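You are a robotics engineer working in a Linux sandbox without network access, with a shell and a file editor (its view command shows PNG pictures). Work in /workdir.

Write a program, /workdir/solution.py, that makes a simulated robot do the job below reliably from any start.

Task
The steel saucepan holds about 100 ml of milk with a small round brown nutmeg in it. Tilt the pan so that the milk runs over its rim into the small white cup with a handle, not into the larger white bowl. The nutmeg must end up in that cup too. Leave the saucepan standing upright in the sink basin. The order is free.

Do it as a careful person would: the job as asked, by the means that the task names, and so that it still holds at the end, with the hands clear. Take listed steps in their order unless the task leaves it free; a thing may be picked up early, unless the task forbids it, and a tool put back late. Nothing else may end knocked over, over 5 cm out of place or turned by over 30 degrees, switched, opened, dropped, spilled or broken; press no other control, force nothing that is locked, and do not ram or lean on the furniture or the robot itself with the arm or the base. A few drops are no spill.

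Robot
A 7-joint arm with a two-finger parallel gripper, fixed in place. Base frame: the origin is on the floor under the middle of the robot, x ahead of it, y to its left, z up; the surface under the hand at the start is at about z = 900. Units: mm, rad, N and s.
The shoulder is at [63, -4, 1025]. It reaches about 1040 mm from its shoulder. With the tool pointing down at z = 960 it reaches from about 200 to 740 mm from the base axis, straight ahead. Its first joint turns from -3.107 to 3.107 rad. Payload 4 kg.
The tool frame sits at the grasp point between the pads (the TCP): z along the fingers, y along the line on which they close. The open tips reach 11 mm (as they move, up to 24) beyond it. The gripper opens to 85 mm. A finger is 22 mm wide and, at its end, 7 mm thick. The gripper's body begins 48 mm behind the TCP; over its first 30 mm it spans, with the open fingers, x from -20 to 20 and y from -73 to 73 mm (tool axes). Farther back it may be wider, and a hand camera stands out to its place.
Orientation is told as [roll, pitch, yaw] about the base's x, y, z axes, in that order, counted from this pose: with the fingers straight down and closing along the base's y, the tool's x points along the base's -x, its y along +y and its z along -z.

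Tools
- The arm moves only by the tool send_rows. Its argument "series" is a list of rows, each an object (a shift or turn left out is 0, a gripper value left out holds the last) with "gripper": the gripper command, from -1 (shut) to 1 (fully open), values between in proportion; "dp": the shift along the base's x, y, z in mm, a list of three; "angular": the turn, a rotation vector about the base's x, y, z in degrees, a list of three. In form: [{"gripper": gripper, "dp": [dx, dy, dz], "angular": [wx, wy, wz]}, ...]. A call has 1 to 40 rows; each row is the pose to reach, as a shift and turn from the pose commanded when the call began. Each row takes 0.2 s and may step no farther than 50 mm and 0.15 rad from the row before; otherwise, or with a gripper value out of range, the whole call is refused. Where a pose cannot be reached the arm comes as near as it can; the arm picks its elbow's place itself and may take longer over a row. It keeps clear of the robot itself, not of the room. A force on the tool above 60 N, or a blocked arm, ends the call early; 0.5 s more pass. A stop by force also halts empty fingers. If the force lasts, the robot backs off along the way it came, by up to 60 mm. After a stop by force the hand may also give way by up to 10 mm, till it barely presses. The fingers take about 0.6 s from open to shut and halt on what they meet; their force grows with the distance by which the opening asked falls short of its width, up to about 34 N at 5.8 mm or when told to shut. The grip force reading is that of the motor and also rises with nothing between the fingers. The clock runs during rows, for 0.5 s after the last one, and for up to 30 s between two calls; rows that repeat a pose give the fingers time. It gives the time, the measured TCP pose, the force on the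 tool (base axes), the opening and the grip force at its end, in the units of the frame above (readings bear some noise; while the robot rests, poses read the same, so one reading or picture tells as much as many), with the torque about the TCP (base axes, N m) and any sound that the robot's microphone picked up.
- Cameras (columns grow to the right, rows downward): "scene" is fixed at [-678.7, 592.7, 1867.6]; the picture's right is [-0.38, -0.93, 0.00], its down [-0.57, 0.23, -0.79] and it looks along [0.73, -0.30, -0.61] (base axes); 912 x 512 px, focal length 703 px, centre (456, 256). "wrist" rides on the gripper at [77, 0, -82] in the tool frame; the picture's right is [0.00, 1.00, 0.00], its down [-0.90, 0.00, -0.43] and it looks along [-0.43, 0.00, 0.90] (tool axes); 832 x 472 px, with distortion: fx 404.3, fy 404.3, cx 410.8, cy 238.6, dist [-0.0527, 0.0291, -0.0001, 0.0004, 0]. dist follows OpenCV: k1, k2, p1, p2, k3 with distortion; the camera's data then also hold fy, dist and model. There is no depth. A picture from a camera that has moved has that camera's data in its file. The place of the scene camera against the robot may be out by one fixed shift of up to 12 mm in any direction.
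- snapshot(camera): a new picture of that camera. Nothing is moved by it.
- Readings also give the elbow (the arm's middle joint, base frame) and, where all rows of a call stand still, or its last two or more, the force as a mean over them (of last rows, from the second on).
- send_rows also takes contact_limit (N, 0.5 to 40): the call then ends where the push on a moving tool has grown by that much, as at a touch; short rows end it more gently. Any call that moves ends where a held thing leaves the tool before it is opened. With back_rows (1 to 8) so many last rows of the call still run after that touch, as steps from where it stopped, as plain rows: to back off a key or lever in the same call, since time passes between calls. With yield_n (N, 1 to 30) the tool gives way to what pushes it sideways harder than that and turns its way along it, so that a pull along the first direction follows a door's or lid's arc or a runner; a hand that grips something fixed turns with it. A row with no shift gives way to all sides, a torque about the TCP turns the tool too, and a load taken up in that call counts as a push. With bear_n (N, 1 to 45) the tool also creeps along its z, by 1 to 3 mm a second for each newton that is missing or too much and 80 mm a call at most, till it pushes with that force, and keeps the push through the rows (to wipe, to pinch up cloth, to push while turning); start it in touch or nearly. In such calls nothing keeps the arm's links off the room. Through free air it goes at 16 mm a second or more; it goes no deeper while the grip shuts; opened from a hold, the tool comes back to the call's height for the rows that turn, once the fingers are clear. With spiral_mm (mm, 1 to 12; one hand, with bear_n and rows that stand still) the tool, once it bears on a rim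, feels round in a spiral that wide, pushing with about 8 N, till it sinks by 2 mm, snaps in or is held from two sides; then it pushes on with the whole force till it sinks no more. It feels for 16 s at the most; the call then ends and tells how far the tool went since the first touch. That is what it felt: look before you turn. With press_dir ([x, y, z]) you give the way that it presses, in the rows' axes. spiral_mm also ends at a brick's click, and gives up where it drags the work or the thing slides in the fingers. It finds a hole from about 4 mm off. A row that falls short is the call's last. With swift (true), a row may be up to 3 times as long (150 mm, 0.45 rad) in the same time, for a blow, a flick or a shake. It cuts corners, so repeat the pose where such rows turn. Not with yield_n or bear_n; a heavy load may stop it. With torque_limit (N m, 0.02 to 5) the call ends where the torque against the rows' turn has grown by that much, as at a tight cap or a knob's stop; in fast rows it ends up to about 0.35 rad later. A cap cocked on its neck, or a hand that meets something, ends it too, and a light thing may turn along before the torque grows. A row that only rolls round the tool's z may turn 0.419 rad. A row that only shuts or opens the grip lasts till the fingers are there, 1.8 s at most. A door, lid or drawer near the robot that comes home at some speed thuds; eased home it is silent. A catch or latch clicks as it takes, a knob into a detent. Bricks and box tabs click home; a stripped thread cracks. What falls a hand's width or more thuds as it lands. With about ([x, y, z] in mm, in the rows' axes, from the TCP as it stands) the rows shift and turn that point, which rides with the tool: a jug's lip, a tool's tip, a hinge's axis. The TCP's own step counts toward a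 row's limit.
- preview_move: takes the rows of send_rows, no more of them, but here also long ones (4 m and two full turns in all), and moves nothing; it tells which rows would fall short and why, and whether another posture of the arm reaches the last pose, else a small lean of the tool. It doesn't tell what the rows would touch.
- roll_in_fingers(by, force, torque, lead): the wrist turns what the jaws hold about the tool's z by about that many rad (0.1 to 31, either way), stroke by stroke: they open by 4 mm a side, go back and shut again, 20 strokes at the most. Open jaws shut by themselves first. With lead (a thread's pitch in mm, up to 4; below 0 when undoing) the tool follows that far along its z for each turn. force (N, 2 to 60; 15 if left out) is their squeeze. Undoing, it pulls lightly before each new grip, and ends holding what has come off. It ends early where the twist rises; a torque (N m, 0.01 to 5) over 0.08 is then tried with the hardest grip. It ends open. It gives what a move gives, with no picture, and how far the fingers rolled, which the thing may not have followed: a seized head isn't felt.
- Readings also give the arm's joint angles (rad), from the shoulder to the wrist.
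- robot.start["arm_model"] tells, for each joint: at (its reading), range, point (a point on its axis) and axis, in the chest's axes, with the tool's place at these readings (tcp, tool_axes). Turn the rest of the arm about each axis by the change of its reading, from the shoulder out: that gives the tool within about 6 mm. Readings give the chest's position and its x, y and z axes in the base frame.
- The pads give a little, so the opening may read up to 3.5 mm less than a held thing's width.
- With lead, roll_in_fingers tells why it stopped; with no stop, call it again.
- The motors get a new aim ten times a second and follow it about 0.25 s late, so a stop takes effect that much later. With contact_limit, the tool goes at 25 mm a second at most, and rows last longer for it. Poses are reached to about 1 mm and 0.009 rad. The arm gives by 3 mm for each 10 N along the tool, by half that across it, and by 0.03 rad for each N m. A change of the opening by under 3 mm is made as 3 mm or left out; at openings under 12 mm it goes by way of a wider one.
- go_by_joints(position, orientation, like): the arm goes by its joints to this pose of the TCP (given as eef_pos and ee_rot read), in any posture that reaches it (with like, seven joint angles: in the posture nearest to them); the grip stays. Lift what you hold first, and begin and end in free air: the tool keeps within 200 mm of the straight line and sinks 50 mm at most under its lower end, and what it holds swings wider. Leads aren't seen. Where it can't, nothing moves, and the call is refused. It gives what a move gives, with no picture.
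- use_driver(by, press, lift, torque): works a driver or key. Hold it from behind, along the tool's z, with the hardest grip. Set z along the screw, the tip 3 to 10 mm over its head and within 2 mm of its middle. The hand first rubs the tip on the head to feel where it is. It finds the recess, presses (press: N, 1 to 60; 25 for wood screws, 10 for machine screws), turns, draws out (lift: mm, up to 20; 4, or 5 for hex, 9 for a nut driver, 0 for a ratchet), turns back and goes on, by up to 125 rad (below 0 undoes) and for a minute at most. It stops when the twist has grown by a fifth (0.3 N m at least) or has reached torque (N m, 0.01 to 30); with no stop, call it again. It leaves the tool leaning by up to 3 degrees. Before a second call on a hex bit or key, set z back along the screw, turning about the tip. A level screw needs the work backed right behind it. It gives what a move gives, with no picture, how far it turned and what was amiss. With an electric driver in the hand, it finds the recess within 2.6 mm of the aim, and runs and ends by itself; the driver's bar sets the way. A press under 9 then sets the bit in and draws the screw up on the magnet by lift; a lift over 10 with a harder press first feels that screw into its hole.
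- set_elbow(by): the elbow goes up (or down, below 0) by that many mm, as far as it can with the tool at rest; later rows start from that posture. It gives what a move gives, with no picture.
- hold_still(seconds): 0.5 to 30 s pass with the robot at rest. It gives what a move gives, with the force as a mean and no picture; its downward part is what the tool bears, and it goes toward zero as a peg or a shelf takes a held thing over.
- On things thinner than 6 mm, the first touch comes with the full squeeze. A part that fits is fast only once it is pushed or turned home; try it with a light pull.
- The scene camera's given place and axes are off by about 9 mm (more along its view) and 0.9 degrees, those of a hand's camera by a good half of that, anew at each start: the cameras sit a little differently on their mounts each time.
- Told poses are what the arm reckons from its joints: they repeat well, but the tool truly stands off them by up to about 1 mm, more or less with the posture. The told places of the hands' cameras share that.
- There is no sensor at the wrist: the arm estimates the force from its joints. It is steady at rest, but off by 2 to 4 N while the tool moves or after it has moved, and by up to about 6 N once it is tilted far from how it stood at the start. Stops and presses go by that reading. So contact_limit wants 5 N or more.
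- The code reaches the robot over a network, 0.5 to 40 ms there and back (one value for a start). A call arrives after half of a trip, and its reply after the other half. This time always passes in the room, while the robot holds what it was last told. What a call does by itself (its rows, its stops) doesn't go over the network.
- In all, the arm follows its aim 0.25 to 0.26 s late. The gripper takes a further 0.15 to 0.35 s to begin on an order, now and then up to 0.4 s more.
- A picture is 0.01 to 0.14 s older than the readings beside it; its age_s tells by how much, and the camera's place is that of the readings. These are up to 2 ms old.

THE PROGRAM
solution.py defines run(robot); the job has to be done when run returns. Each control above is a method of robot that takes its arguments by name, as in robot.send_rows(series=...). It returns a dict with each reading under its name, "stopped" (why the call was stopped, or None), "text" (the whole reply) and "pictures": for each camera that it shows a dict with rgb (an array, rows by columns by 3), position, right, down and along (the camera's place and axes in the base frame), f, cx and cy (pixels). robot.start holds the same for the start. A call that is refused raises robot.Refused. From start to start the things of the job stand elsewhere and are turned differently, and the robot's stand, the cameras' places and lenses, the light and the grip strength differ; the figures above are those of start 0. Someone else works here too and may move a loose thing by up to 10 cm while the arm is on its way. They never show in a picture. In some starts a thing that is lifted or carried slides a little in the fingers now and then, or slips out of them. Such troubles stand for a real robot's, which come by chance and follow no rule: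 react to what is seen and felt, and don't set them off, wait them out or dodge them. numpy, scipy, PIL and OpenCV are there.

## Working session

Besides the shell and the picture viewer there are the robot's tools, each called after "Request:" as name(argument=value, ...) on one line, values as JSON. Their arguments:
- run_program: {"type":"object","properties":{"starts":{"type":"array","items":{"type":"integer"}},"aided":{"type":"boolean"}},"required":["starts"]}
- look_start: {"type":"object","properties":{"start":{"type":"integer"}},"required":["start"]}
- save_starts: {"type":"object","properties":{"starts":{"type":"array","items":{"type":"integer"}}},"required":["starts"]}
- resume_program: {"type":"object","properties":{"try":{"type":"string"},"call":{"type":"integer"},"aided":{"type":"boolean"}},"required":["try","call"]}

Start 0 reads:
time: 0.0
eef_pos: [383.9, 252.6, 1181.0]
ee_rot: [0.0, 0.0, -0.002]
ft_force: [0.0, 0.0, 0.0]
wrist_torque: [0.0, 0.0, 0.0]
gripper_width: 85.3
grasp_force: 0.1
joint angles: [0.602, 0.248, -0.08, 1.141, 0.019, 1.754, 2.463]
elbow: [147.1, 53.9, 1433.0]
chest position: [0.1, 0.1, 1024.9]
chest axes: [[1.0, -0.0002, 0.0], [0.0002, 1.0, 0.0], [0.0, 0.0, 1.0]]
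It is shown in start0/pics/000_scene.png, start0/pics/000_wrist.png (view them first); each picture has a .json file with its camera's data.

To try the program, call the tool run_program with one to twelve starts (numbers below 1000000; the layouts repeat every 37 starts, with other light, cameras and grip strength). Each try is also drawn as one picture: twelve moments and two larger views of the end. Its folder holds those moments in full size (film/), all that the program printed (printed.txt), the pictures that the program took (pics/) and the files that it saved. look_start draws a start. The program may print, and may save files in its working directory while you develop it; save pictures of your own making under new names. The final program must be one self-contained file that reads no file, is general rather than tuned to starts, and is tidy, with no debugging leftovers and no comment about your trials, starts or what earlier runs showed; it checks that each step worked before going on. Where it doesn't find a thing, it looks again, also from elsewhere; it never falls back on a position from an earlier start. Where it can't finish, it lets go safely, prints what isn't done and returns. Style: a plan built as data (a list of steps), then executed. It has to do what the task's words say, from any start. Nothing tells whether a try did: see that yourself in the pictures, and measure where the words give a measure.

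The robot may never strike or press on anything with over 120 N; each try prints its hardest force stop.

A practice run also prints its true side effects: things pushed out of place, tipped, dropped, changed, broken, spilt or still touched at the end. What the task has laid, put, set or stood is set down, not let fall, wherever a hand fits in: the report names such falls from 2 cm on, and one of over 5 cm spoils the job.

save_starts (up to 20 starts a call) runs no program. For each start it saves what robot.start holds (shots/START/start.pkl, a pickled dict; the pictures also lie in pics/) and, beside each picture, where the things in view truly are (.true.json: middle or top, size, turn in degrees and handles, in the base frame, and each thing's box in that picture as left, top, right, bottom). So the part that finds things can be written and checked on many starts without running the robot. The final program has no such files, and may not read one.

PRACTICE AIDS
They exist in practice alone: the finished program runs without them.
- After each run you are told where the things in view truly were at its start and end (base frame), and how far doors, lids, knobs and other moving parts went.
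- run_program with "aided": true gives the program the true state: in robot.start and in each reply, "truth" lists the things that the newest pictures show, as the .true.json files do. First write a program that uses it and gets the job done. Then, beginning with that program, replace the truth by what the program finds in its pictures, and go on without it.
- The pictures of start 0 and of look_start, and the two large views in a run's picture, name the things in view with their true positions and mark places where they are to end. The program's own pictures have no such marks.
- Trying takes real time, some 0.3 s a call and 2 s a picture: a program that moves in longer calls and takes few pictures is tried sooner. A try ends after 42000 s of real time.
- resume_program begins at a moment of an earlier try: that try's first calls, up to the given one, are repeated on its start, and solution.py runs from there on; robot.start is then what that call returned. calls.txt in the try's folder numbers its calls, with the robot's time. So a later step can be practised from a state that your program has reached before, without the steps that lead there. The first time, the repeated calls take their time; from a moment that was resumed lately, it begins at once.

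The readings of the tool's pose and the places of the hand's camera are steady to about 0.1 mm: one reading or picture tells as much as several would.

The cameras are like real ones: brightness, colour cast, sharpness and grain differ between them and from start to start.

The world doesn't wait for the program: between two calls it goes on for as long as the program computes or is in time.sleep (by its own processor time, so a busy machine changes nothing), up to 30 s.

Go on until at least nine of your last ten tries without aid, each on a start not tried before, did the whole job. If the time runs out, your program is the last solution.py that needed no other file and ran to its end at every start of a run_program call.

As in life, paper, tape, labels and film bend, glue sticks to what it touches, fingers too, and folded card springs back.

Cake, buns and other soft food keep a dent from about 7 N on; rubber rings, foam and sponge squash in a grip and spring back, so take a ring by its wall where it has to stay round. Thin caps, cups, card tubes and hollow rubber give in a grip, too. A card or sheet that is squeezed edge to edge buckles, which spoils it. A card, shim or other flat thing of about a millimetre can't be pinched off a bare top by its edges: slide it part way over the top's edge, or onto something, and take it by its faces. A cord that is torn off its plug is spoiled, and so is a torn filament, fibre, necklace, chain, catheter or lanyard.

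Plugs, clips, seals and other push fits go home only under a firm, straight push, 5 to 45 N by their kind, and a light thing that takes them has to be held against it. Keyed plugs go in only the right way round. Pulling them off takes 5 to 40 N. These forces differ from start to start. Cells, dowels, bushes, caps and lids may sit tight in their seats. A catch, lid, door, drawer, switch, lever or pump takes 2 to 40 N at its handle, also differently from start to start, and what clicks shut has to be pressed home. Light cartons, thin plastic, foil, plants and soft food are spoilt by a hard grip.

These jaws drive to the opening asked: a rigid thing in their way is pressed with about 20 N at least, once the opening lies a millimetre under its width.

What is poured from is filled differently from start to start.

```bash
cd /workdir; ls -laR . | head -50; cat start0/pics/*.json; python3 -c "import numpy, scipy, cv2, PIL; print(numpy.__version__, scipy.__version__, cv2.__version__, PIL.__version__)"; nproc; free -g; pip list 2>/dev/null
```

```text
.:
total 16
drwxr-xr-x  4 agent agent 4096 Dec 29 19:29 .
drwxr-xr-x 22 root  root  4096 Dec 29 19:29 ..
drwxr-xr-x  2 agent agent 4096 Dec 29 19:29 pics
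drwxr-xr-x  3 agent agent 4096 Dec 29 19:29 start0

./pics:
total 8
drwxr-xr-x 2 agent agent 4096 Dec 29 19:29 .
drwxr-xr-x 4 agent agent 4096 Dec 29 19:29 ..

./start0:
total 12
drwxr-xr-x 3 agent agent 4096 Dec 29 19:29 .
drwxr-xr-x 4 agent agent 4096 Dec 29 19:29 ..
drwxr-xr-x 2 agent agent 4096 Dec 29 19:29 pics

./start0/pics:
total 1288
drwxr-xr-x 2 agent agent   4096 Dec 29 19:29 .
drwxr-xr-x 3 agent agent   4096 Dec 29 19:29 ..
-rw-r--r-- 1 agent agent    198 Jan  1  1970 000_scene.json
-rw-r--r-- 1 agent agent 754666 Jan  1  1970 000_scene.png
-rw-r--r-- 1 agent agent    273 Jan  1  1970 000_wrist.json
-rw-r--r-- 1 agent agent 542047 Jan  1  1970 000_wrist.png
{"position": [-678.7, 592.7, 1867.6], "right": [-0.3794, -0.9252, 0.0], "down": [-0.5667, 0.2324, -0.7905], "along": [0.7314, -0.2999, -0.6125], "f": 703.4, "cx": 456.0, "cy": 256.0, "age_s": 0.098}{"position": [305.7, 252.0, 1262.2], "right": [0.0025, 1.0, 0.0008], "down": [0.9016, -0.0026, 0.4325], "along": [0.4325, -0.0003, -0.9016], "f": 404.3, "cx": 410.8, "cy": 238.6, "fy": 404.3, "dist": [-0.0527, 0.0291, -0.0001, 0.0004, 0], "model": "radial", "age_s": 0.045}2.3.5 1.16.1 4.12.0 12.3.0
2
               total        used        free      shared  buff/cache   available
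Mem:               3           0           3           0           0           3
Swap:              0           0           0
```

View /workdir/start0/pics/000_scene.png

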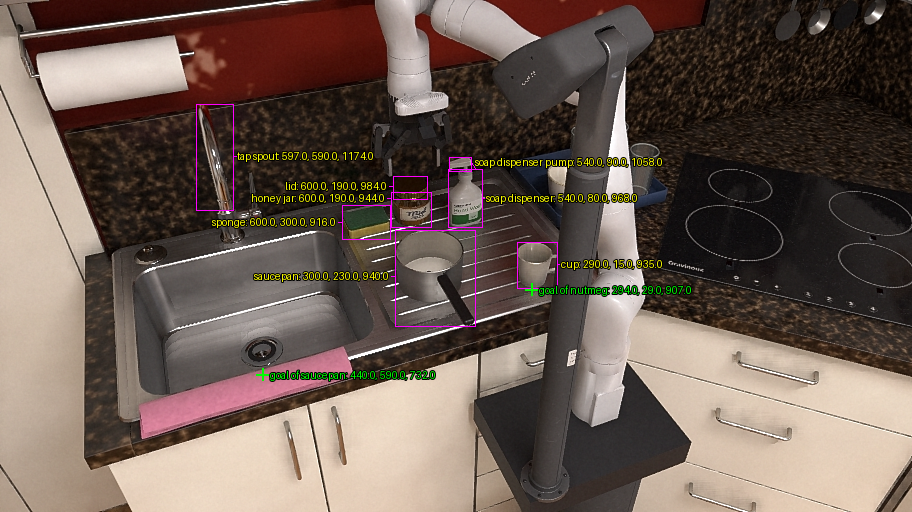

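View /workdir/start0/pics/000_wrist.png

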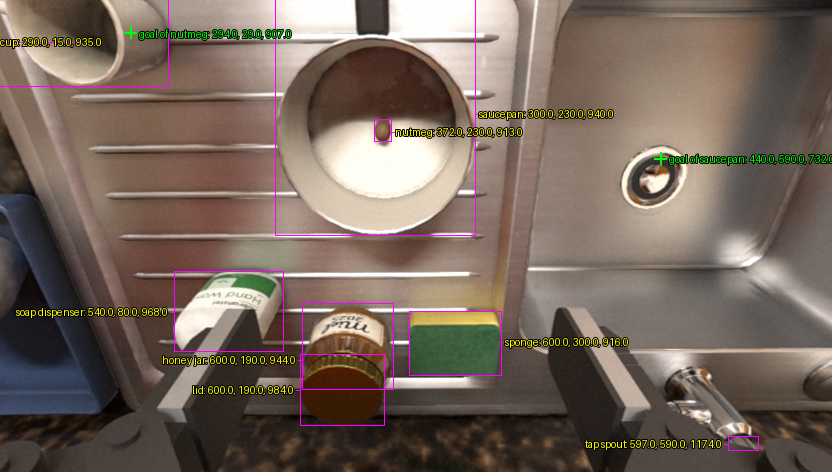

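Request:
save_starts(starts=[0,1,2,3,4,5,6,7,8,9,10,11,12,13,14,15,16,17,18,19])

```text
shots/0: start.pkl, pics/000_scene.true.json, pics/000_wrist.true.json
shots/1: start.pkl, pics/000_scene.true.json, pics/000_wrist.true.json
shots/2: start.pkl, pics/000_scene.true.json, pics/000_wrist.true.json
shots/3: start.pkl, pics/000_scene.true.json, pics/000_wrist.true.json
shots/4: start.pkl, pics/000_scene.true.json, pics/000_wrist.true.json
shots/5: start.pkl, pics/000_scene.true.json, pics/000_wrist.true.json
shots/6: start.pkl, pics/000_scene.true.json, pics/000_wrist.true.json
shots/7: start.pkl, pics/000_scene.true.json, pics/000_wrist.true.json
shots/8: start.pkl, pics/000_scene.true.json, pics/000_wrist.true.json
shots/9: start.pkl, pics/000_scene.true.json, pics/000_wrist.true.json
shots/10: start.pkl, pics/000_scene.true.json, pics/000_wrist.true.json
shots/11: start.pkl, pics/000_scene.true.json, pics/000_wrist.true.json
shots/12: start.pkl, pics/000_scene.true.json, pics/000_wrist.true.json
shots/13: start.pkl, pics/000_scene.true.json, pics/000_wrist.true.json
shots/14: start.pkl, pics/000_scene.true.json, pics/000_wrist.true.json
shots/15: start.pkl, pics/000_scene.true.json, pics/000_wrist.true.json
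shots/16: start.pkl, pics/000_scene.true.json, pics/000_wrist.true.json
shots/17: start.pkl, pics/000_scene.true.json, pics/000_wrist.true.json
shots/18: start.pkl, pics/000_scene.true.json, pics/000_wrist.true.json
shots/19: start.pkl, pics/000_scene.true.json, pics/000_wrist.true.json
```

Request:
look_start(start=1)

```text
time: 0.0
eef_pos: [371.4, 61.1, 1220.0]
ee_rot: [0.002, -0.002, 0.0]
ft_force: [0.0, 0.0, 0.0]
wrist_torque: [0.0, 0.0, 0.0]
gripper_width: 85.3
grasp_force: 0.0
joint angles: [2.157, -0.456, 1.234, 1.293, 0.466, 1.965, 2.374]
elbow: [167.0, -144.1, 1405.0]
chest position: [-0.1, 0.1, 1024.8]
chest axes: [[1.0, 0.0, 0.0], [0.0, 1.0, 0.0], [0.0, 0.0, 1.0]]
pictures: runs/002_start1/pics/000_scene.png, runs/002_start1/pics/000_wrist.png
```

Request:
save_starts(starts=[20,21,22,23,24,25,26,27,28,29,30,31,32,33,34,35,36,37,38,39])

```text
shots/20: start.pkl, pics/000_scene.true.json, pics/000_wrist.true.json
shots/21: start.pkl, pics/000_scene.true.json, pics/000_wrist.true.json
shots/22: start.pkl, pics/000_scene.true.json, pics/000_wrist.true.json
shots/23: start.pkl, pics/000_scene.true.json, pics/000_wrist.true.json
shots/24: start.pkl, pics/000_scene.true.json, pics/000_wrist.true.json
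shots/25: start.pkl, pics/000_scene.true.json, pics/000_wrist.true.json
shots/26: start.pkl, pics/000_scene.true.json, pics/000_wrist.true.json
shots/27: start.pkl, pics/000_scene.true.json, pics/000_wrist.true.json
shots/28: start.pkl, pics/000_scene.true.json, pics/000_wrist.true.json
shots/29: start.pkl, pics/000_scene.true.json, pics/000_wrist.true.json
shots/30: start.pkl, pics/000_scene.true.json, pics/000_wrist.true.json
shots/31: start.pkl, pics/000_scene.true.json, pics/000_wrist.true.json
shots/32: start.pkl, pics/000_scene.true.json, pics/000_wrist.true.json
shots/33: start.pkl, pics/000_scene.true.json, pics/000_wrist.true.json
shots/34: start.pkl, pics/000_scene.true.json, pics/000_wrist.true.json
shots/35: start.pkl, pics/000_scene.true.json, pics/000_wrist.true.json
shots/36: start.pkl, pics/000_scene.true.json, pics/000_wrist.true.json
shots/37: start.pkl, pics/000_scene.true.json, pics/000_wrist.true.json
shots/38: start.pkl, pics/000_scene.true.json, pics/000_wrist.true.json
shots/39: start.pkl, pics/000_scene.true.json, pics/000_wrist.true.json
```

```bash
cd /workdir; cat shots/0/pics/*.true.json; echo; cat shots/1/pics/*.true.json; python3 -c "
import pickle
d=pickle.load(open('shots/0/start.pkl','rb'))
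for k,v in d.items():
    if k=='pictures':
        for c,p in v.items(): print(c,{a:(b if a!='rgb' else b.shape) for a,b in p.items()})
    else: print(k,v)
"
```

```text
{"time_s": 0.0, "things": [{"name": "saucepan", "centre": [300.0, 230.0, 940.0], "size": [280.0, 140.0, 80.0], "yaw": 180.0, "tilt": 0, "foot_top_z": [900.0, 980.0], "box": [395, 230, 475, 326]}, {"name": "cup", "centre": [290.0, 15.0, 935.0], "size": [100.0, 68.0, 71.0], "yaw": -104.0, "tilt": 0, "foot_top_z": [900.0, 971.0], "box": [517, 242, 557, 288]}, {"name": "sink bowl inside", "top": [440.0, 590.0, 732.0], "size": [405.0, 346.0], "yaw": -90.0}, {"name": "nutmeg", "centre": [372.0, 230.0, 913.0], "size": [17.0, 23.0, 18.0], "yaw": -90.0, "tilt": 0, "foot_top_z": [904.0, 922.0]}, {"name": "soap dispenser pump", "centre": [540.0, 90.0, 1058.0], "handles": [[540.0, 80.0, 1065.0]], "moves": "slides", "axis": [0.0, 0.0, -1.0], "now": -0.0, "shut_open": [0.0, 13.0], "box": [449, 157, 471, 171]}, {"name": "lid", "centre": [600.0, 190.0, 984.0], "size": [77.0, 76.0, 15.0], "yaw": -90.0, "tilt": 0, "foot_top_z": [976.0, 991.0], "box": [393, 176, 427, 199]}, {"name": "soap dispenser", "centre": [540.0, 80.0, 968.0], "size": [78.0, 50.0, 137.0], "yaw": -90.0, "tilt": 0, "foot_top_z": [900.0, 1037.0], "box": [448, 169, 482, 227]}, {"name": "honey jar", "centre": [600.0, 190.0, 944.0], "size": [90.0, 90.0, 88.0], "yaw": -90.0, "tilt": 0, "foot_top_z": [900.0, 988.0], "box": [391, 192, 431, 227]}, {"name": "sponge", "centre": [600.0, 300.0, 916.0], "corners": [[630.0, 255.0, 903.0], [630.0, 345.0, 903.0], [570.0, 345.0, 903.0], [570.0, 255.0, 929.0]], "top_z": 932.0, "box": [342, 205, 390, 239]}, {"name": "tap spout", "centre": [597.0, 590.0, 1174.0], "handles": [[485.0, 590.0, 1138.0]], "moves": "turns", "axis":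 [0.0, 0.0, 1.0], "pivot": [675.0, 590.0, 994.0], "now": 0.0, "shut_open": [0.0, 60.0], "box": [196, 104, 233, 210]}]}{"time_s": 0.0, "things": [{"name": "saucepan", "centre": [300.0, 230.0, 940.0], "size": [280.0, 140.0, 80.0], "yaw": 180.0, "tilt": 0, "foot_top_z": [900.0, 980.0], "box": [275, -4, 475, 235]}, {"name": "cup", "centre": [290.0, 15.0, 935.0], "size": [100.0, 68.0, 71.0], "yaw": -104.0, "tilt": 0, "foot_top_z": [900.0, 971.0], "box": [-17, -5, 168, 86]}, {"name": "sink bowl inside", "top": [440.0, 590.0, 732.0], "size": [405.0, 346.0], "yaw": -90.0}, {"name": "nutmeg", "centre": [372.0, 230.0, 913.0], "size": [17.0, 23.0, 18.0], "yaw": -90.0, "tilt": 0, "foot_top_z": [904.0, 922.0], "box": [374, 119, 391, 141]}, {"name": "soap dispenser pump", "centre": [540.0, 90.0, 1058.0], "handles": [[540.0, 80.0, 1065.0]], "moves": "slides", "axis": [0.0, 0.0, -1.0], "now": -0.0, "shut_open": [0.0, 13.0]}, {"name": "lid", "centre": [600.0, 190.0, 984.0], "size": [77.0, 76.0, 15.0], "yaw": -90.0, "tilt": 0, "foot_top_z": [976.0, 991.0], "box": [300, 354, 384, 425]}, {"name": "soap dispenser", "centre": [540.0, 80.0, 968.0], "size": [78.0, 50.0, 137.0], "yaw": -90.0, "tilt": 0, "foot_top_z": [900.0, 1037.0], "box": [174, 271, 283, 351]}, {"name": "honey jar", "centre": [600.0, 190.0, 944.0], "size": [90.0, 90.0, 88.0], "yaw": -90.0, "tilt": 0, "foot_top_z": [900.0, 988.0], "box": [302, 303, 393, 389]}, {"name": "sponge", "centre": [600.0, 300.0, 916.0], "corners": [[630.0, 255.0, 903.0], [630.0, 345.0, 903.0], [570.0, 345.0, 903.0], [570.0, 255.0, 929.0]], "top_z": 932.0, "box": [409, 311, 501, 375]}, {"name": "tap spout", "centre": [597.0, 590.0, 1174.0], "handles": [[485.0, 590.0, 1138.0]], "moves": "turns", "axis": [0.0, 0.0, 1.0], "pivot": [675.0, 590.0, 994.0], "now":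 0.0, "shut_open": [0.0, 60.0], "box": [728, 436, 758, 450]}]}
{"time_s": 0.0, "things": [{"name": "saucepan", "centre": [300.0, 130.0, 940.0], "size": [280.0, 140.0, 80.0], "yaw": -180.0, "tilt": 0, "foot_top_z": [900.0, 980.0], "box": [374, 178, 502, 359]}, {"name": "cup", "centre": [339.0, -36.0, 935.0], "size": [100.0, 68.0, 71.0], "yaw": -51.0, "tilt": 0, "foot_top_z": [900.0, 971.0], "box": [506, 163, 556, 229]}, {"name": "sink bowl inside", "top": [440.0, 490.0, 732.0], "size": [405.0, 346.0], "yaw": -90.0}, {"name": "nutmeg", "centre": [371.0, 130.0, 913.0], "size": [17.0, 23.0, 18.0], "yaw": -90.0, "tilt": 0, "foot_top_z": [904.0, 922.0], "box": [418, 229, 429, 241]}, {"name": "soap dispenser pump", "centre": [540.0, -10.0, 1058.0], "handles": [[540.0, -20.0, 1065.0]], "moves": "slides", "axis": [0.0, 0.0, -1.0], "now": -0.0, "shut_open": [0.0, 13.0]}, {"name": "lid", "centre": [600.0, 90.0, 984.0], "size": [77.0, 76.0, 15.0], "yaw": -90.0, "tilt": 0, "foot_top_z": [976.0, 991.0], "box": [344, 54, 398, 106]}, {"name": "soap dispenser", "centre": [540.0, -20.0, 968.0], "size": [78.0, 50.0, 137.0], "yaw": -90.0, "tilt": 0, "foot_top_z": [900.0, 1037.0]}, {"name": "honey jar", "centre": [600.0, 90.0, 944.0], "size": [90.0, 90.0, 88.0], "yaw": -90.0, "tilt": 0, "foot_top_z": [900.0, 988.0], "box": [344, 69, 405, 129]}, {"name": "sponge", "centre": [600.0, 200.0, 916.0], "corners": [[630.0, 155.0, 903.0], [630.0, 245.0, 903.0], [570.0, 245.0, 903.0], [570.0, 155.0, 929.0]], "top_z": 932.0, "box": [277, 98, 350, 164]}, {"name": "bowl", "centre": [500.0, -271.0, 949.0], "size": [112.0, 107.0, 91.0], "yaw": -90.0, "tilt": 0, "foot_top_z": [904.0, 995.0]}]}{"time_s": 0.0, "things": [{"name": "saucepan", "centre": [300.0, 130.0, 940.0], "size": [280.0, 140.0, 80.0], "yaw":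 -180.0, "tilt": 0, "foot_top_z": [900.0, 980.0], "box": [411, -4, 588, 231]}, {"name": "cup", "centre": [339.0, -36.0, 935.0], "size": [100.0, 68.0, 71.0], "yaw": -51.0, "tilt": 0, "foot_top_z": [900.0, 971.0], "box": [252, 49, 349, 149]}, {"name": "sink bowl inside", "top": [440.0, 490.0, 732.0], "size": [405.0, 346.0], "yaw": -90.0}, {"name": "nutmeg", "centre": [371.0, 130.0, 913.0], "size": [17.0, 23.0, 18.0], "yaw": -90.0, "tilt": 0, "foot_top_z": [904.0, 922.0], "box": [477, 127, 493, 147]}, {"name": "soap dispenser pump", "centre": [540.0, -10.0, 1058.0], "handles": [[540.0, -20.0, 1065.0]], "moves": "slides", "axis": [0.0, 0.0, -1.0], "now": -0.0, "shut_open": [0.0, 13.0], "box": [298, 365, 362, 402]}, {"name": "lid", "centre": [600.0, 90.0, 984.0], "size": [77.0, 76.0, 15.0], "yaw": -90.0, "tilt": 0, "foot_top_z": [976.0, 991.0], "box": [404, 341, 481, 406]}, {"name": "soap dispenser", "centre": [540.0, -20.0, 968.0], "size": [78.0, 50.0, 137.0], "yaw": -90.0, "tilt": 0, "foot_top_z": [900.0, 1037.0], "box": [292, 266, 376, 375]}, {"name": "honey jar", "centre": [600.0, 90.0, 944.0], "size": [90.0, 90.0, 88.0], "yaw": -90.0, "tilt": 0, "foot_top_z": [900.0, 988.0], "box": [399, 296, 481, 370]}, {"name": "sponge", "centre": [600.0, 200.0, 916.0], "corners": [[630.0, 155.0, 903.0], [630.0, 245.0, 903.0], [570.0, 245.0, 903.0], [570.0, 155.0, 929.0]], "top_z": 932.0, "box": [487, 301, 577, 362]}, {"name": "bowl", "centre": [500.0, -271.0, 949.0], "size": [112.0, 107.0, 91.0], "yaw": -90.0, "tilt": 0, "foot_top_z": [904.0, 995.0], "box": [-13, 230, 142, 350]}]}stopped None
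text time: 0.0
eef_pos: [383.9, 252.6, 1181.0]
ee_rot: [0.0, 0.0, -0.002]
ft_force: [0.0, 0.0, 0.0]
wrist_torque: [0.0, 0.0, 0.0]
gripper_width: 85.3
grasp_force: 0.1
joint angles: [0.602, 0.248, -0.08, 1.141, 0.019, 1.754, 2.463]
elbow: [147.1, 53.9, 1433.0]
chest position: [0.1, 0.1, 1024.9]
chest axes: [[1.0, -0.0002, 0.0], [0.0002, 1.0, 0.0], [0.0, 0.0, 1.0]]
time 0.0
eef_pos [383.9, 252.6, 1181.0]
ee_rot [0.0, 0.0, -0.002]
ft_force [0.0, 0.0, 0.0]
wrist_torque [0.0, 0.0, 0.0]
gripper_width 85.3
grasp_force 0.1
joint angles [0.602, 0.248, -0.08, 1.141, 0.019, 1.754, 2.463]
elbow [147.1, 53.9, 1433.0]
chest position [0.1, 0.1, 1024.9]
chest axes [[1.0, -0.0002, 0.0], [0.0002, 1.0, 0.0], [0.0, 0.0, 1.0]]
scene {'position': array([-678.7,  592.7, 1867.6]), 'right': array([-0.3794, -0.9252,  0.    ]), 'down': array([-0.5667,  0.2324, -0.7905]), 'along': array([ 0.7314, -0.2999, -0.6125]), 'f': 703.4, 'cx': 456.0, 'cy': 256.0, 'age_s': 0.098, 'rgb': (512, 912, 3)}
wrist {'position': array([ 305.7,  252. , 1262.2]), 'right': array([2.5e-03, 1.0e+00, 8.0e-04]), 'down': array([ 0.9016, -0.0026,  0.4325]), 'along': array([ 4.325e-01, -3.000e-04, -9.016e-01]), 'f': 404.3, 'cx': 410.8, 'cy': 238.6, 'fy': 404.3, 'dist': array([-0.0527,  0.0291, -0.0001,  0.0004,  0.    ]), 'model': 'radial', 'age_s': 0.045, 'rgb': (472, 832, 3)}
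arm_model {'at': [0.60284, 0.24714, -0.08063, 1.14075, 0.01937, 1.7544, 2.46318], 'range': [[-3.05433, 3.05433], [-2.19911, 2.19911], [-3.05433, 3.05433], [0.03491, 2.53073], [-3.05433, 3.05433], [-2.04204, 2.04204], [-3.05433, 3.05433]], 'point': [[60.0, 0.0, -128.4], [63.0, -4.4, 0.0], [109.1, 19.5, 204.0], [147.4, 53.7, 408.1], [303.1, 187.1, 446.3], [384.1, 252.5, 465.6], [384.0, 252.7, 298.2]], 'axis': [[0.0, 0.0, 1.0], [-0.567, 0.8237, 0.0], [-0.2015, -0.1387, -0.9696], [-0.6295, 0.7767, 0.0197], [-0.7661, -0.6163, -0.1826], [-0.6269, 0.7791, 0.0006], [0.0003, -0.0005, 1.0]], 'slides': [False, False, False, False, False, False, False], 'tcp': [383.9, 252.8, 156.1], 'tool_axes': [[-1.0, 0.0009, 0.0003], [0.0009, 1.0, 0.0005], [-0.0003, 0.0005, -1.0]]}
```

View /workdir/runs/002_start1/pics/000_scene.png

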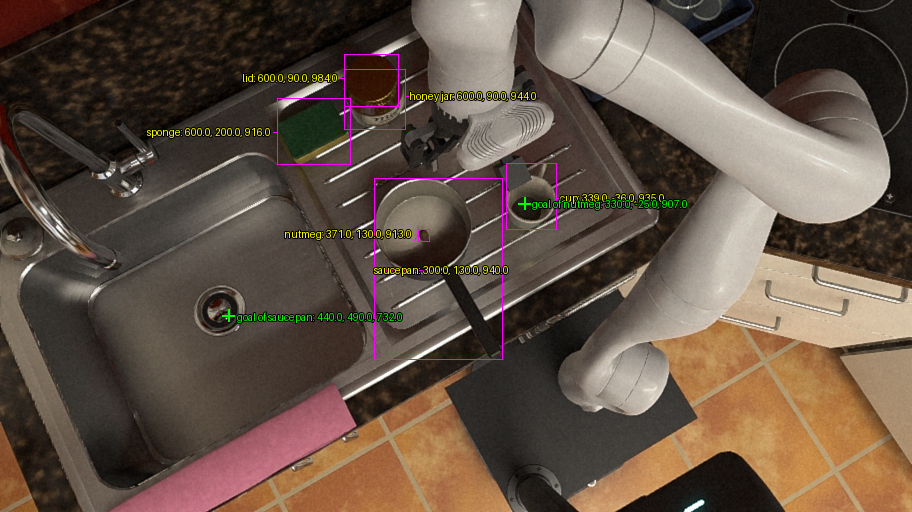

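View /workdir/runs/002_start1/pics/000_wrist.png

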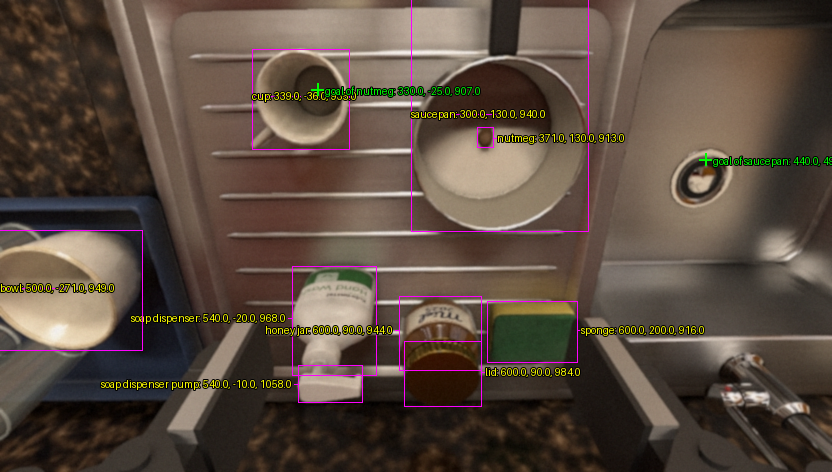

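```bash
cd /workdir; mkdir -p dev; cat > dev/tab.py <<'E'
import json,pickle,numpy as np
for s in range(40):
    d=pickle.load(open(f'shots/{s}/start.pkl','rb'))
    T={}
    for c in('scene','wrist'):
        for t in json.load(open(f'shots/{s}/pics/000_{c}.true.json'))['things']: T.setdefault(t['name'],t)
    def f(n):
        t=T.get(n)
        if not t: return '-'
        return str([int(x) for x in t.get('centre',t.get('top'))])+'/'+str(int(t.get('yaw',0)))
    print(s,[int(x) for x in d['eef_pos']],'pan',f('saucepan'),T['saucepan']['size'],'cup',f('cup'),T['cup']['size'] if 'cup' in T else '','sink',f('sink bowl inside'),'nut',f('nutmeg'),'bowl',f('bowl'),'soap',f('soap dispenser'),'jar',f('honey jar'),'sp',f('sponge'),'tap',f('tap spout'))
    print('      cam',d['pictures']['scene']['position'],d['pictures']['scene']['f'],d['pictures']['wrist']['f'], d['joint angles'], [n for n in T if n not in ('saucepan','cup','sink bowl inside','nutmeg','bowl','soap dispenser','honey jar','sponge','tap spout','lid','soap dispenser pump')])
E
python3 dev/tab.py
cat > dev/sheet.py <<'E'
import sys,pickle,cv2,numpy as np
cam=sys.argv[1]; ss=[int(a) for a in sys.argv[3:]]
ims=[]
for s in ss:
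    d=pickle.load(open(f'shots/{s}/start.pkl','rb'))
    im=cv2.resize(d['pictures'][cam]['rgb'][:,:,::-1].copy(),(608,342),interpolation=cv2.INTER_AREA)
    cv2.putText(im,str(s),(5,25),0,0.9,(0,255,255),2); ims.append(im)
while len(ims)%3: ims.append(ims[0]*0)
cv2.imwrite(sys.argv[2],np.vstack([np.hstack(ims[i:i+3]) for i in range(0,len(ims),3)]))
E
python3 dev/sheet.py wrist dev/w1.png 2 3 4 5 6 7 8 9 10 11 12 13; python3 dev/sheet.py scene dev/s1.png 2 3 4 5 6 7 8 9 10 11 12 13
```

```text
0 [383, 252, 1181] pan [300, 230, 940]/180 [280.0, 140.0, 80.0] cup [290, 15, 935]/-104 [100.0, 68.0, 71.0] sink [440, 590, 732]/-90 nut [372, 230, 913]/-90 bowl - soap [540, 80, 968]/-90 jar [600, 190, 944]/-90 sp [600, 300, 916]/0 tap [597, 590, 1174]/0
      cam [-678.7  592.7 1867.6] 703.4 404.3 [0.602, 0.248, -0.08, 1.141, 0.019, 1.754, 2.463] []
1 [371, 61, 1220] pan [300, 130, 940]/-180 [280.0, 140.0, 80.0] cup [339, -36, 935]/-51 [100.0, 68.0, 71.0] sink [440, 490, 732]/-90 nut [371, 130, 913]/-90 bowl [500, -271, 949]/-90 soap [540, -20, 968]/-90 jar [600, 90, 944]/-90 sp [600, 200, 916]/0 tap -
      cam [ 138.1  202.3 1964.4] 703.4 404.3 [2.157, -0.456, 1.234, 1.293, 0.466, 1.965, 2.374] []
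2 [156, 342, 1180] pan [350, 180, 940]/180 [280.0, 140.0, 80.0] cup [316, 36, 935]/145 [100.0, 68.0, 71.0] sink [490, 540, 732]/-90 nut [422, 180, 913]/-90 bowl - soap - jar - sp - tap -
      cam [  91.7 -613.3 1925.4] 703.4 404.3 [1.3, 0.108, 0.009, 1.314, 0.0, 1.721, 1.852] ['pink cloth']
3 [420, 185, 1181] pan [400, 130, 940]/180 [280.0, 140.0, 80.0] cup [536, -40, 935]/-10 [100.0, 68.0, 71.0] sink [540, 490, 732]/-90 nut [471, 130, 913]/-90 bowl - soap [640, -20, 968]/-90 jar [700, 90, 944]/-90 sp [700, 200, 916]/0 tap [697, 490, 1174]/0
      cam [ 557.5 -520.2 2014.2] 703.4 404.3 [0.164, 0.26, -0.449, 1.148, 0.115, 1.756, 2.562] []
4 [363, -98, 1181] pan [350, 130, 940]/180 [280.0, 140.0, 80.0] cup [476, -127, 935]/-2 [100.0, 68.0, 71.0] sink [490, 490, 732]/-90 nut [421, 130, 913]/-90 bowl [550, -271, 949]/-90 soap [590, -20, 968]/-90 jar [650, 90, 944]/-90 sp - tap -
      cam [ 501.2  -59.2 1936.3] 688.2 404.3 [-0.134, 0.012, 0.187, 1.414, -0.002, 1.714, -2.819] ['glass', 'draining tray']
5 [342, 156, 1224] pan [350, 180, 940]/-180 [280.0, 140.0, 80.0] cup [370, 51, 935]/-178 [100.0, 68.0, 71.0] sink [490, 540, 732]/-90 nut [421, 180, 913]/-90 bowl - soap [590, 30, 968]/-90 jar [650, 140, 944]/-90 sp [650, 250, 916]/0 tap -
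      cam [ 554.7 -305.3 1725. ] 703.4 404.3 [0.503, 0.051, 0.002, 1.234, -0.002, 1.857, 2.639] []
6 [249, 281, 1181] pan [400, 180, 940]/180 [280.0, 140.0, 80.0] cup [547, 50, 935]/-2 [100.0, 68.0, 71.0] sink [540, 540, 732]/-90 nut [472, 180, 913]/-90 bowl - soap - jar - sp - tap -
      cam [ 369.2 -427.2 1530.8] 703.4 404.3 [0.99, 0.065, 0.014, 1.358, 0.0, 1.717, 2.168] ['pink cloth']
7 [335, -169, 1181] pan [350, 130, 940]/180 [280.0, 140.0, 80.0] cup [438, -52, 935]/80 [100.0, 68.0, 71.0] sink [490, 490, 732]/-90 nut [421, 130, 913]/-90 bowl [550, -271, 949]/-90 soap [590, -20, 968]/-90 jar - sp - tap -
      cam [ 484.1   94.3 1964.7] 703.4 404.3 [-0.4, 0.026, 0.164, 1.401, -0.005, 1.714, -2.576] ['glass', 'draining tray']
8 [413, -72, 1180] pan [400, 180, 940]/180 [280.0, 140.0, 80.0] cup [525, -43, 935]/148 [100.0, 68.0, 71.0] sink [540, 540, 732]/-90 nut [472, 180, 913]/-90 bowl [600, -221, 949]/-90 soap [640, 30, 968]/-90 jar [700, 140, 944]/-90 sp - tap -
      cam [ 628.7 -315.7 1744.9] 696.5 404.3 [0.463, 0.134, 0.808, 1.319, -0.098, 1.731, -2.817] ['glass', 'draining tray']
9 [252, 278, 1180] pan [300, 180, 940]/180 [280.0, 140.0, 80.0] cup [424, -10, 935]/-100 [100.0, 68.0, 71.0] sink [440, 540, 732]/-90 nut [372, 180, 913]/-90 bowl - soap [540, 30, 968]/-90 jar [600, 140, 944]/-90 sp [600, 250, 916]/0 tap [597, 540, 1174]/0
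      cam [ 419.1  198.4 1970.1] 703.4 404.3 [1.0, 0.065, 0.044, 1.36, -0.003, 1.717, 2.185] ['pink cloth']
10 [376, 4, 1181] pan [350, 130, 940]/180 [280.0, 140.0, 80.0] cup [408, -83, 935]/-97 [100.0, 68.0, 71.0] sink [490, 490, 732]/-90 nut [421, 130, 913]/-90 bowl [550, -271, 949]/-90 soap [590, -20, 968]/-90 jar [650, 90, 944]/-90 sp [650, 200, 916]/0 tap -
      cam [ 576.  -405.  1694.8] 703.4 404.3 [1.831, -0.382, 1.279, 1.442, 0.375, 1.798, 2.656] []
11 [428, 165, 1181] pan [350, 180, 940]/-180 [280.0, 140.0, 80.0] cup [425, 31, 935]/80 [100.0, 68.0, 71.0] sink [490, 540, 732]/-90 nut [421, 180, 913]/-90 bowl - soap [590, 30, 968]/-90 jar [650, 140, 944]/-90 sp [650, 250, 916]/0 tap [647, 540, 1174]/0
      cam [ -44.3  701.5 1775.5] 644.4 404.3 [0.007, 0.278, -0.609, 1.15, 0.161, 1.759, 2.574] []
12 [376, -10, 1180] pan [400, 180, 940]/180 [280.0, 140.0, 80.0] cup [487, -25, 935]/-131 [100.0, 68.0, 71.0] sink [540, 540, 732]/-90 nut [472, 180, 913]/-90 bowl [600, -221, 949]/-90 soap [640, 30, 968]/-90 jar [700, 140, 944]/-90 sp - tap -
      cam [ -70.6  727.9 1704.4] 612.2 404.3 [1.841, -0.443, 1.237, 1.442, 0.433, 1.829, 2.621] ['cutlery drawer', 'glass']
13 [199, 319, 1180] pan [350, 180, 940]/-180 [280.0, 140.0, 80.0] cup [441, -15, 935]/53 [100.0, 68.0, 71.0] sink [490, 540, 732]/-90 nut [421, 180, 913]/-90 bowl - soap - jar - sp - tap -
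      cam [ 348.3 -377.5 1705.1] 703.4 404.3 [1.187, 0.089, 0.035, 1.333, -0.002, 1.721, 1.988] ['pink cloth']
14 [375, -4, 1180] pan [400, 130, 940]/180 [280.0, 140.0, 80.0] cup [369, -28, 935]/-138 [100.0, 68.0, 71.0] sink [540, 490, 732]/-90 nut [471, 130, 913]/-90 bowl [600, -271, 949]/-90 soap [640, -20, 968]/-90 jar [700, 90, 944]/-90 sp - tap -
      cam [ 691.7  254.3 1961.9] 644.0 404.3 [1.808, -0.387, 1.276, 1.443, 0.38, 1.801, 2.676] []
15 [379, 186, 1216] pan [350, 180, 940]/180 [280.0, 140.0, 80.0] cup [462, -19, 935]/179 [100.0, 68.0, 71.0] sink [490, 540, 732]/-90 nut [422, 180, 913]/-90 bowl - soap [590, 30, 968]/-90 jar [650, 140, 944]/-90 sp [650, 250, 916]/0 tap [647, 540, 1174]/0
      cam [ 126.6 -429.2 1559.4] 703.4 404.3 [0.55, 0.164, 0.033, 1.129, -0.007, 1.854, 2.623] []
16 [199, 319, 1181] pan [300, 180, 940]/-180 [280.0, 140.0, 80.0] cup [416, -70, 935]/-162 [100.0, 68.0, 71.0] sink [440, 540, 732]/-90 nut [371, 180, 913]/-90 bowl - soap - jar - sp - tap -
      cam [ 453.4 -326.7 1780.8] 639.1 404.3 [1.185, 0.087, 0.033, 1.335, -0.003, 1.719, 1.99] ['pink cloth']
17 [350, -137, 1181] pan [350, 180, 940]/-180 [280.0, 140.0, 80.0] cup [357, -19, 935]/-77 [100.0, 68.0, 71.0] sink [490, 540, 732]/-90 nut [421, 180, 913]/-90 bowl [550, -221, 949]/-90 soap [590, 30, 968]/-90 jar - sp - tap -
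      cam [ 536.6 -403.5 1689. ] 703.4 404.3 [-0.243, 0.019, 0.208, 1.408, -0.003, 1.714, -2.693] ['glass', 'draining tray']
18 [358, 113, 1180] pan [400, 180, 940]/180 [280.0, 140.0, 80.0] cup [449, -17, 935]/-4 [100.0, 68.0, 71.0] sink [540, 540, 732]/-90 nut [472, 180, 913]/-90 bowl - soap [640, 30, 968]/-90 jar [700, 140, 944]/-90 sp - tap -
      cam [ 656.9 -584.2 1986.2] 703.4 404.3 [0.112, 0.028, -0.257, 1.4, 0.009, 1.716, 2.773] []
19 [362, -99, 1181] pan [300, 180, 940]/180 [280.0, 140.0, 80.0] cup [435, -61, 935]/-171 [100.0, 68.0, 71.0] sink [440, 540, 732]/-90 nut [372, 180, 913]/-90 bowl [500, -221, 949]/-90 soap [540, 30, 968]/-90 jar [600, 140, 944]/-90 sp - tap -
      cam [ 511.  -510.4 2069.5] 703.4 404.3 [-0.127, 0.012, 0.199, 1.415, -0.003, 1.714, -2.815] ['glass', 'draining tray']
20 [375, 28, 1180] pan [350, 130, 940]/180 [280.0, 140.0, 80.0] cup [346, -127, 935]/-116 [100.0, 68.0, 71.0] sink [490, 490, 732]/-90 nut [421, 130, 913]/-90 bowl [550, -271, 949]/-90 soap [590, -20, 968]/-90 jar [650, 90, 944]/-90 sp [650, 200, 916]/0 tap -
      cam [ 597.   120.4 1995.7] 703.4 404.3 [1.876, -0.342, 1.309, 1.442, 0.339, 1.78, 2.632] []
21 [369, 68, 1181] pan [350, 180, 940]/180 [280.0, 140.0, 80.0] cup [491, 41, 935]/-12 [100.0, 68.0, 71.0] sink [490, 540, 732]/-90 nut [422, 180, 913]/-90 bowl [550, -221, 949]/-90 soap [590, 30, 968]/-90 jar [650, 140, 944]/-90 sp [650, 250, 916]/0 tap -
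      cam [ 363.1  292.8 1958.2] 703.4 404.3 [2.0, -0.337, 1.318, 1.44, 0.333, 1.777, 2.515] []
22 [361, -104, 1182] pan [350, 180, 940]/180 [280.0, 140.0, 80.0] cup [440, 3, 935]/13 [100.0, 68.0, 71.0] sink [490, 540, 732]/-90 nut [422, 180, 913]/-90 bowl [550, -221, 949]/-90 soap [590, 30, 968]/-90 jar - sp - tap -
      cam [ -47.1  705.4 1774.8] 614.6 404.3 [-0.049, 0.009, 0.295, 1.417, -0.003, 1.712, -2.796] ['glass', 'draining tray', 'cutlery drawer']
23 [357, 118, 1181] pan [350, 180, 940]/180 [280.0, 140.0, 80.0] cup [404, -83, 935]/140 [100.0, 68.0, 71.0] sink [490, 540, 732]/-90 nut [422, 180, 913]/-90 bowl - soap [590, 30, 968]/-90 jar [650, 140, 944]/-90 sp [650, 250, 916]/0 tap -
      cam [ 484.7 -341.9 1803.8] 687.2 404.3 [0.15, 0.028, -0.234, 1.4, 0.007, 1.714, 2.759] []
24 [354, -124, 1181] pan [400, 230, 940]/-180 [280.0, 140.0, 80.0] cup [400, -30, 935]/-118 [100.0, 68.0, 71.0] sink [540, 590, 732]/-90 nut [471, 230, 913]/-90 bowl [600, -171, 949]/-90 soap [640, 80, 968]/-90 jar - sp - tap -
      cam [ 700.2  293.3 2004.8] 653.8 404.3 [-0.201, 0.016, 0.211, 1.41, -0.005, 1.716, -2.73] ['glass', 'draining tray']
25 [180, 330, 1181] pan [400, 230, 940]/180 [280.0, 140.0, 80.0] cup [480, 66, 935]/141 [100.0, 68.0, 71.0] sink [540, 590, 732]/-90 nut [472, 230, 913]/-90 bowl - soap - jar - sp - tap -
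      cam [ 243.2 -308.2 1662.9] 703.4 404.3 [1.234, 0.096, 0.019, 1.325, -0.002, 1.721, 1.925] ['pink cloth']
26 [363, 100, 1181] pan [300, 230, 940]/180 [280.0, 140.0, 80.0] cup [308, -32, 935]/28 [100.0, 68.0, 71.0] sink [440, 590, 732]/-90 nut [372, 230, 913]/-90 bowl [500, -171, 949]/-90 soap [540, 80, 968]/-90 jar [600, 190, 944]/-90 sp [600, 300, 916]/0 tap -
      cam [ 590.3  147.9 2012. ] 703.4 404.3 [0.054, 0.026, -0.271, 1.401, 0.007, 1.714, 2.817] []
27 [325, 188, 1213] pan [300, 130, 940]/-180 [280.0, 140.0, 80.0] cup [342, -125, 935]/175 [100.0, 68.0, 71.0] sink [440, 490, 732]/-90 nut [371, 130, 913]/-90 bowl - soap [540, -20, 968]/-90 jar [600, 90, 944]/-90 sp [600, 200, 916]/0 tap [597, 490, 1174]/0
      cam [ 122.4 -485.3 1653.9] 703.4 404.3 [0.602, 0.051, -0.014, 1.269, 0.002, 1.822, 2.525] []
28 [193, 323, 1181] pan [350, 180, 940]/180 [280.0, 140.0, 80.0] cup [401, -58, 935]/-23 [100.0, 68.0, 71.0] sink [490, 540, 732]/-90 nut [422, 180, 913]/-90 bowl - soap - jar - sp - tap -
      cam [ 641.4 -375.4 1724.3] 694.8 404.3 [1.222, 0.089, 0.051, 1.33, -0.003, 1.719, 1.969] ['pink cloth']
29 [367, -78, 1180] pan [300, 130, 940]/180 [280.0, 140.0, 80.0] cup [442, -47, 935]/153 [100.0, 68.0, 71.0] sink [440, 490, 732]/-90 nut [371, 130, 913]/-90 bowl [500, -271, 949]/-90 soap [540, -20, 968]/-90 jar [600, 90, 944]/-90 sp [600, 200, 916]/0 tap -
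      cam [ 518.9 -290.7 1764.3] 703.4 404.3 [-0.103, 0.01, 0.155, 1.417, -0.002, 1.714, -2.885] ['glass', 'draining tray']
30 [403, 232, 1181] pan [350, 230, 940]/180 [280.0, 140.0, 80.0] cup [447, 65, 935]/94 [100.0, 68.0, 71.0] sink [490, 590, 732]/-90 nut [422, 230, 913]/-90 bowl - soap [590, 80, 968]/-90 jar [650, 190, 944]/-90 sp [650, 300, 916]/0 tap [647, 590, 1174]/0
      cam [ 552.3  312.7 1975.2] 666.8 404.3 [0.482, 0.26, -0.164, 1.126, 0.044, 1.758, 2.508] []
31 [359, 110, 1180] pan [300, 230, 940]/180 [280.0, 140.0, 80.0] cup [300, 9, 935]/-56 [100.0, 68.0, 71.0] sink [440, 590, 732]/-90 nut [372, 230, 913]/-90 bowl [500, -171, 949]/-90 soap [540, 80, 968]/-90 jar [600, 190, 944]/-90 sp [600, 300, 916]/0 tap -
      cam [-140.5  840.8 1746.7] 622.2 404.3 [2.117, -0.298, 1.356, 1.438, 0.3, 1.761, 2.431] ['cutlery drawer']
32 [376, -11, 1181] pan [400, 230, 940]/-180 [280.0, 140.0, 80.0] cup [412, -40, 935]/-143 [100.0, 68.0, 71.0] sink [540, 590, 732]/-90 nut [471, 230, 913]/-90 bowl [600, -171, 949]/-90 soap [640, 80, 968]/-90 jar - sp - tap -
      cam [ 535.   263.5 2033.8] 584.1 404.3 [-2.044, -0.45, -1.257, 1.389, -0.45, 1.868, -2.461] ['glass']
33 [266, 265, 1180] pan [300, 180, 940]/180 [280.0, 140.0, 80.0] cup [325, -42, 935]/81 [100.0, 68.0, 71.0] sink [440, 540, 732]/-90 nut [372, 180, 913]/-90 bowl - soap [540, 30, 968]/-90 jar [600, 140, 944]/-90 sp [600, 250, 916]/0 tap [597, 540, 1174]/0
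      cam [ 433.7 -598.5 2047.1] 703.4 404.3 [0.916, 0.061, 0.01, 1.365, 0.0, 1.717, 2.236] ['pink cloth']
34 [375, 24, 1229] pan [300, 230, 940]/180 [280.0, 140.0, 80.0] cup [422, -5, 935]/8 [100.0, 68.0, 71.0] sink [440, 590, 732]/-90 nut [372, 230, 913]/-90 bowl [500, -171, 949]/-90 soap [540, 80, 968]/-90 jar [600, 190, 944]/-90 sp - tap -
      cam [-344.1  572.8 1660.1] 703.4 404.3 [2.0, -0.382, 1.307, 1.257, 0.4, 1.958, 2.587] ['glass']
35 [123, 354, 1180] pan [350, 230, 940]/180 [280.0, 140.0, 80.0] cup [436, 66, 935]/0 [100.0, 68.0, 71.0] sink [490, 590, 732]/-90 nut [422, 230, 913]/-90 bowl - soap - jar - sp - tap -
      cam [ 542.7   51.4 1912.9] 703.1 404.3 [1.407, 0.119, 0.017, 1.299, -0.002, 1.724, 1.754] ['pink cloth']
36 [376, 0, 1180] pan [300, 230, 940]/180 [280.0, 140.0, 80.0] cup [288, 50, 935]/-155 [100.0, 68.0, 71.0] sink [440, 590, 732]/-90 nut [372, 230, 913]/-90 bowl [500, -171, 949]/-90 soap [540, 80, 968]/-90 jar [600, 190, 944]/-90 sp - tap -
      cam [-197.   716.6 1764.9] 703.4 404.3 [1.852, -0.419, 1.255, 1.442, 0.41, 1.817, 2.621] ['glass', 'cutlery drawer', 'draining tray']
37 [175, 333, 1180] pan [300, 230, 940]/180 [280.0, 140.0, 80.0] cup [290, 15, 935]/-104 [100.0, 68.0, 71.0] sink [440, 590, 732]/-90 nut [372, 230, 913]/-90 bowl - soap - jar - sp - tap -
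      cam [-338.1  634.4 1693.5] 703.4 404.3 [1.251, 0.098, 0.019, 1.323, -0.002, 1.721, 1.909] ['pink cloth']
38 [376, 16, 1216] pan [300, 130, 940]/-180 [280.0, 140.0, 80.0] cup [339, -36, 935]/-51 [100.0, 68.0, 71.0] sink [440, 490, 732]/-90 nut [371, 130, 913]/-90 bowl [500, -271, 949]/-90 soap [540, -20, 968]/-90 jar [600, 90, 944]/-90 sp [600, 200, 916]/0 tap -
      cam [ 564.7  875.4 1761.7] 595.7 404.3 [1.96, -0.403, 1.278, 1.309, 0.412, 1.927, 2.585] []
39 [205, 314, 1180] pan [350, 180, 940]/180 [280.0, 140.0, 80.0] cup [316, 36, 935]/145 [100.0, 68.0, 71.0] sink [490, 540, 732]/-90 nut [422, 180, 913]/-90 bowl - soap - jar - sp - tap -
      cam [ 251.3 -403.6 1671.7] 703.4 404.3 [1.087, 0.086, -0.051, 1.337, 0.003, 1.717, 2.005] ['pink cloth']
```

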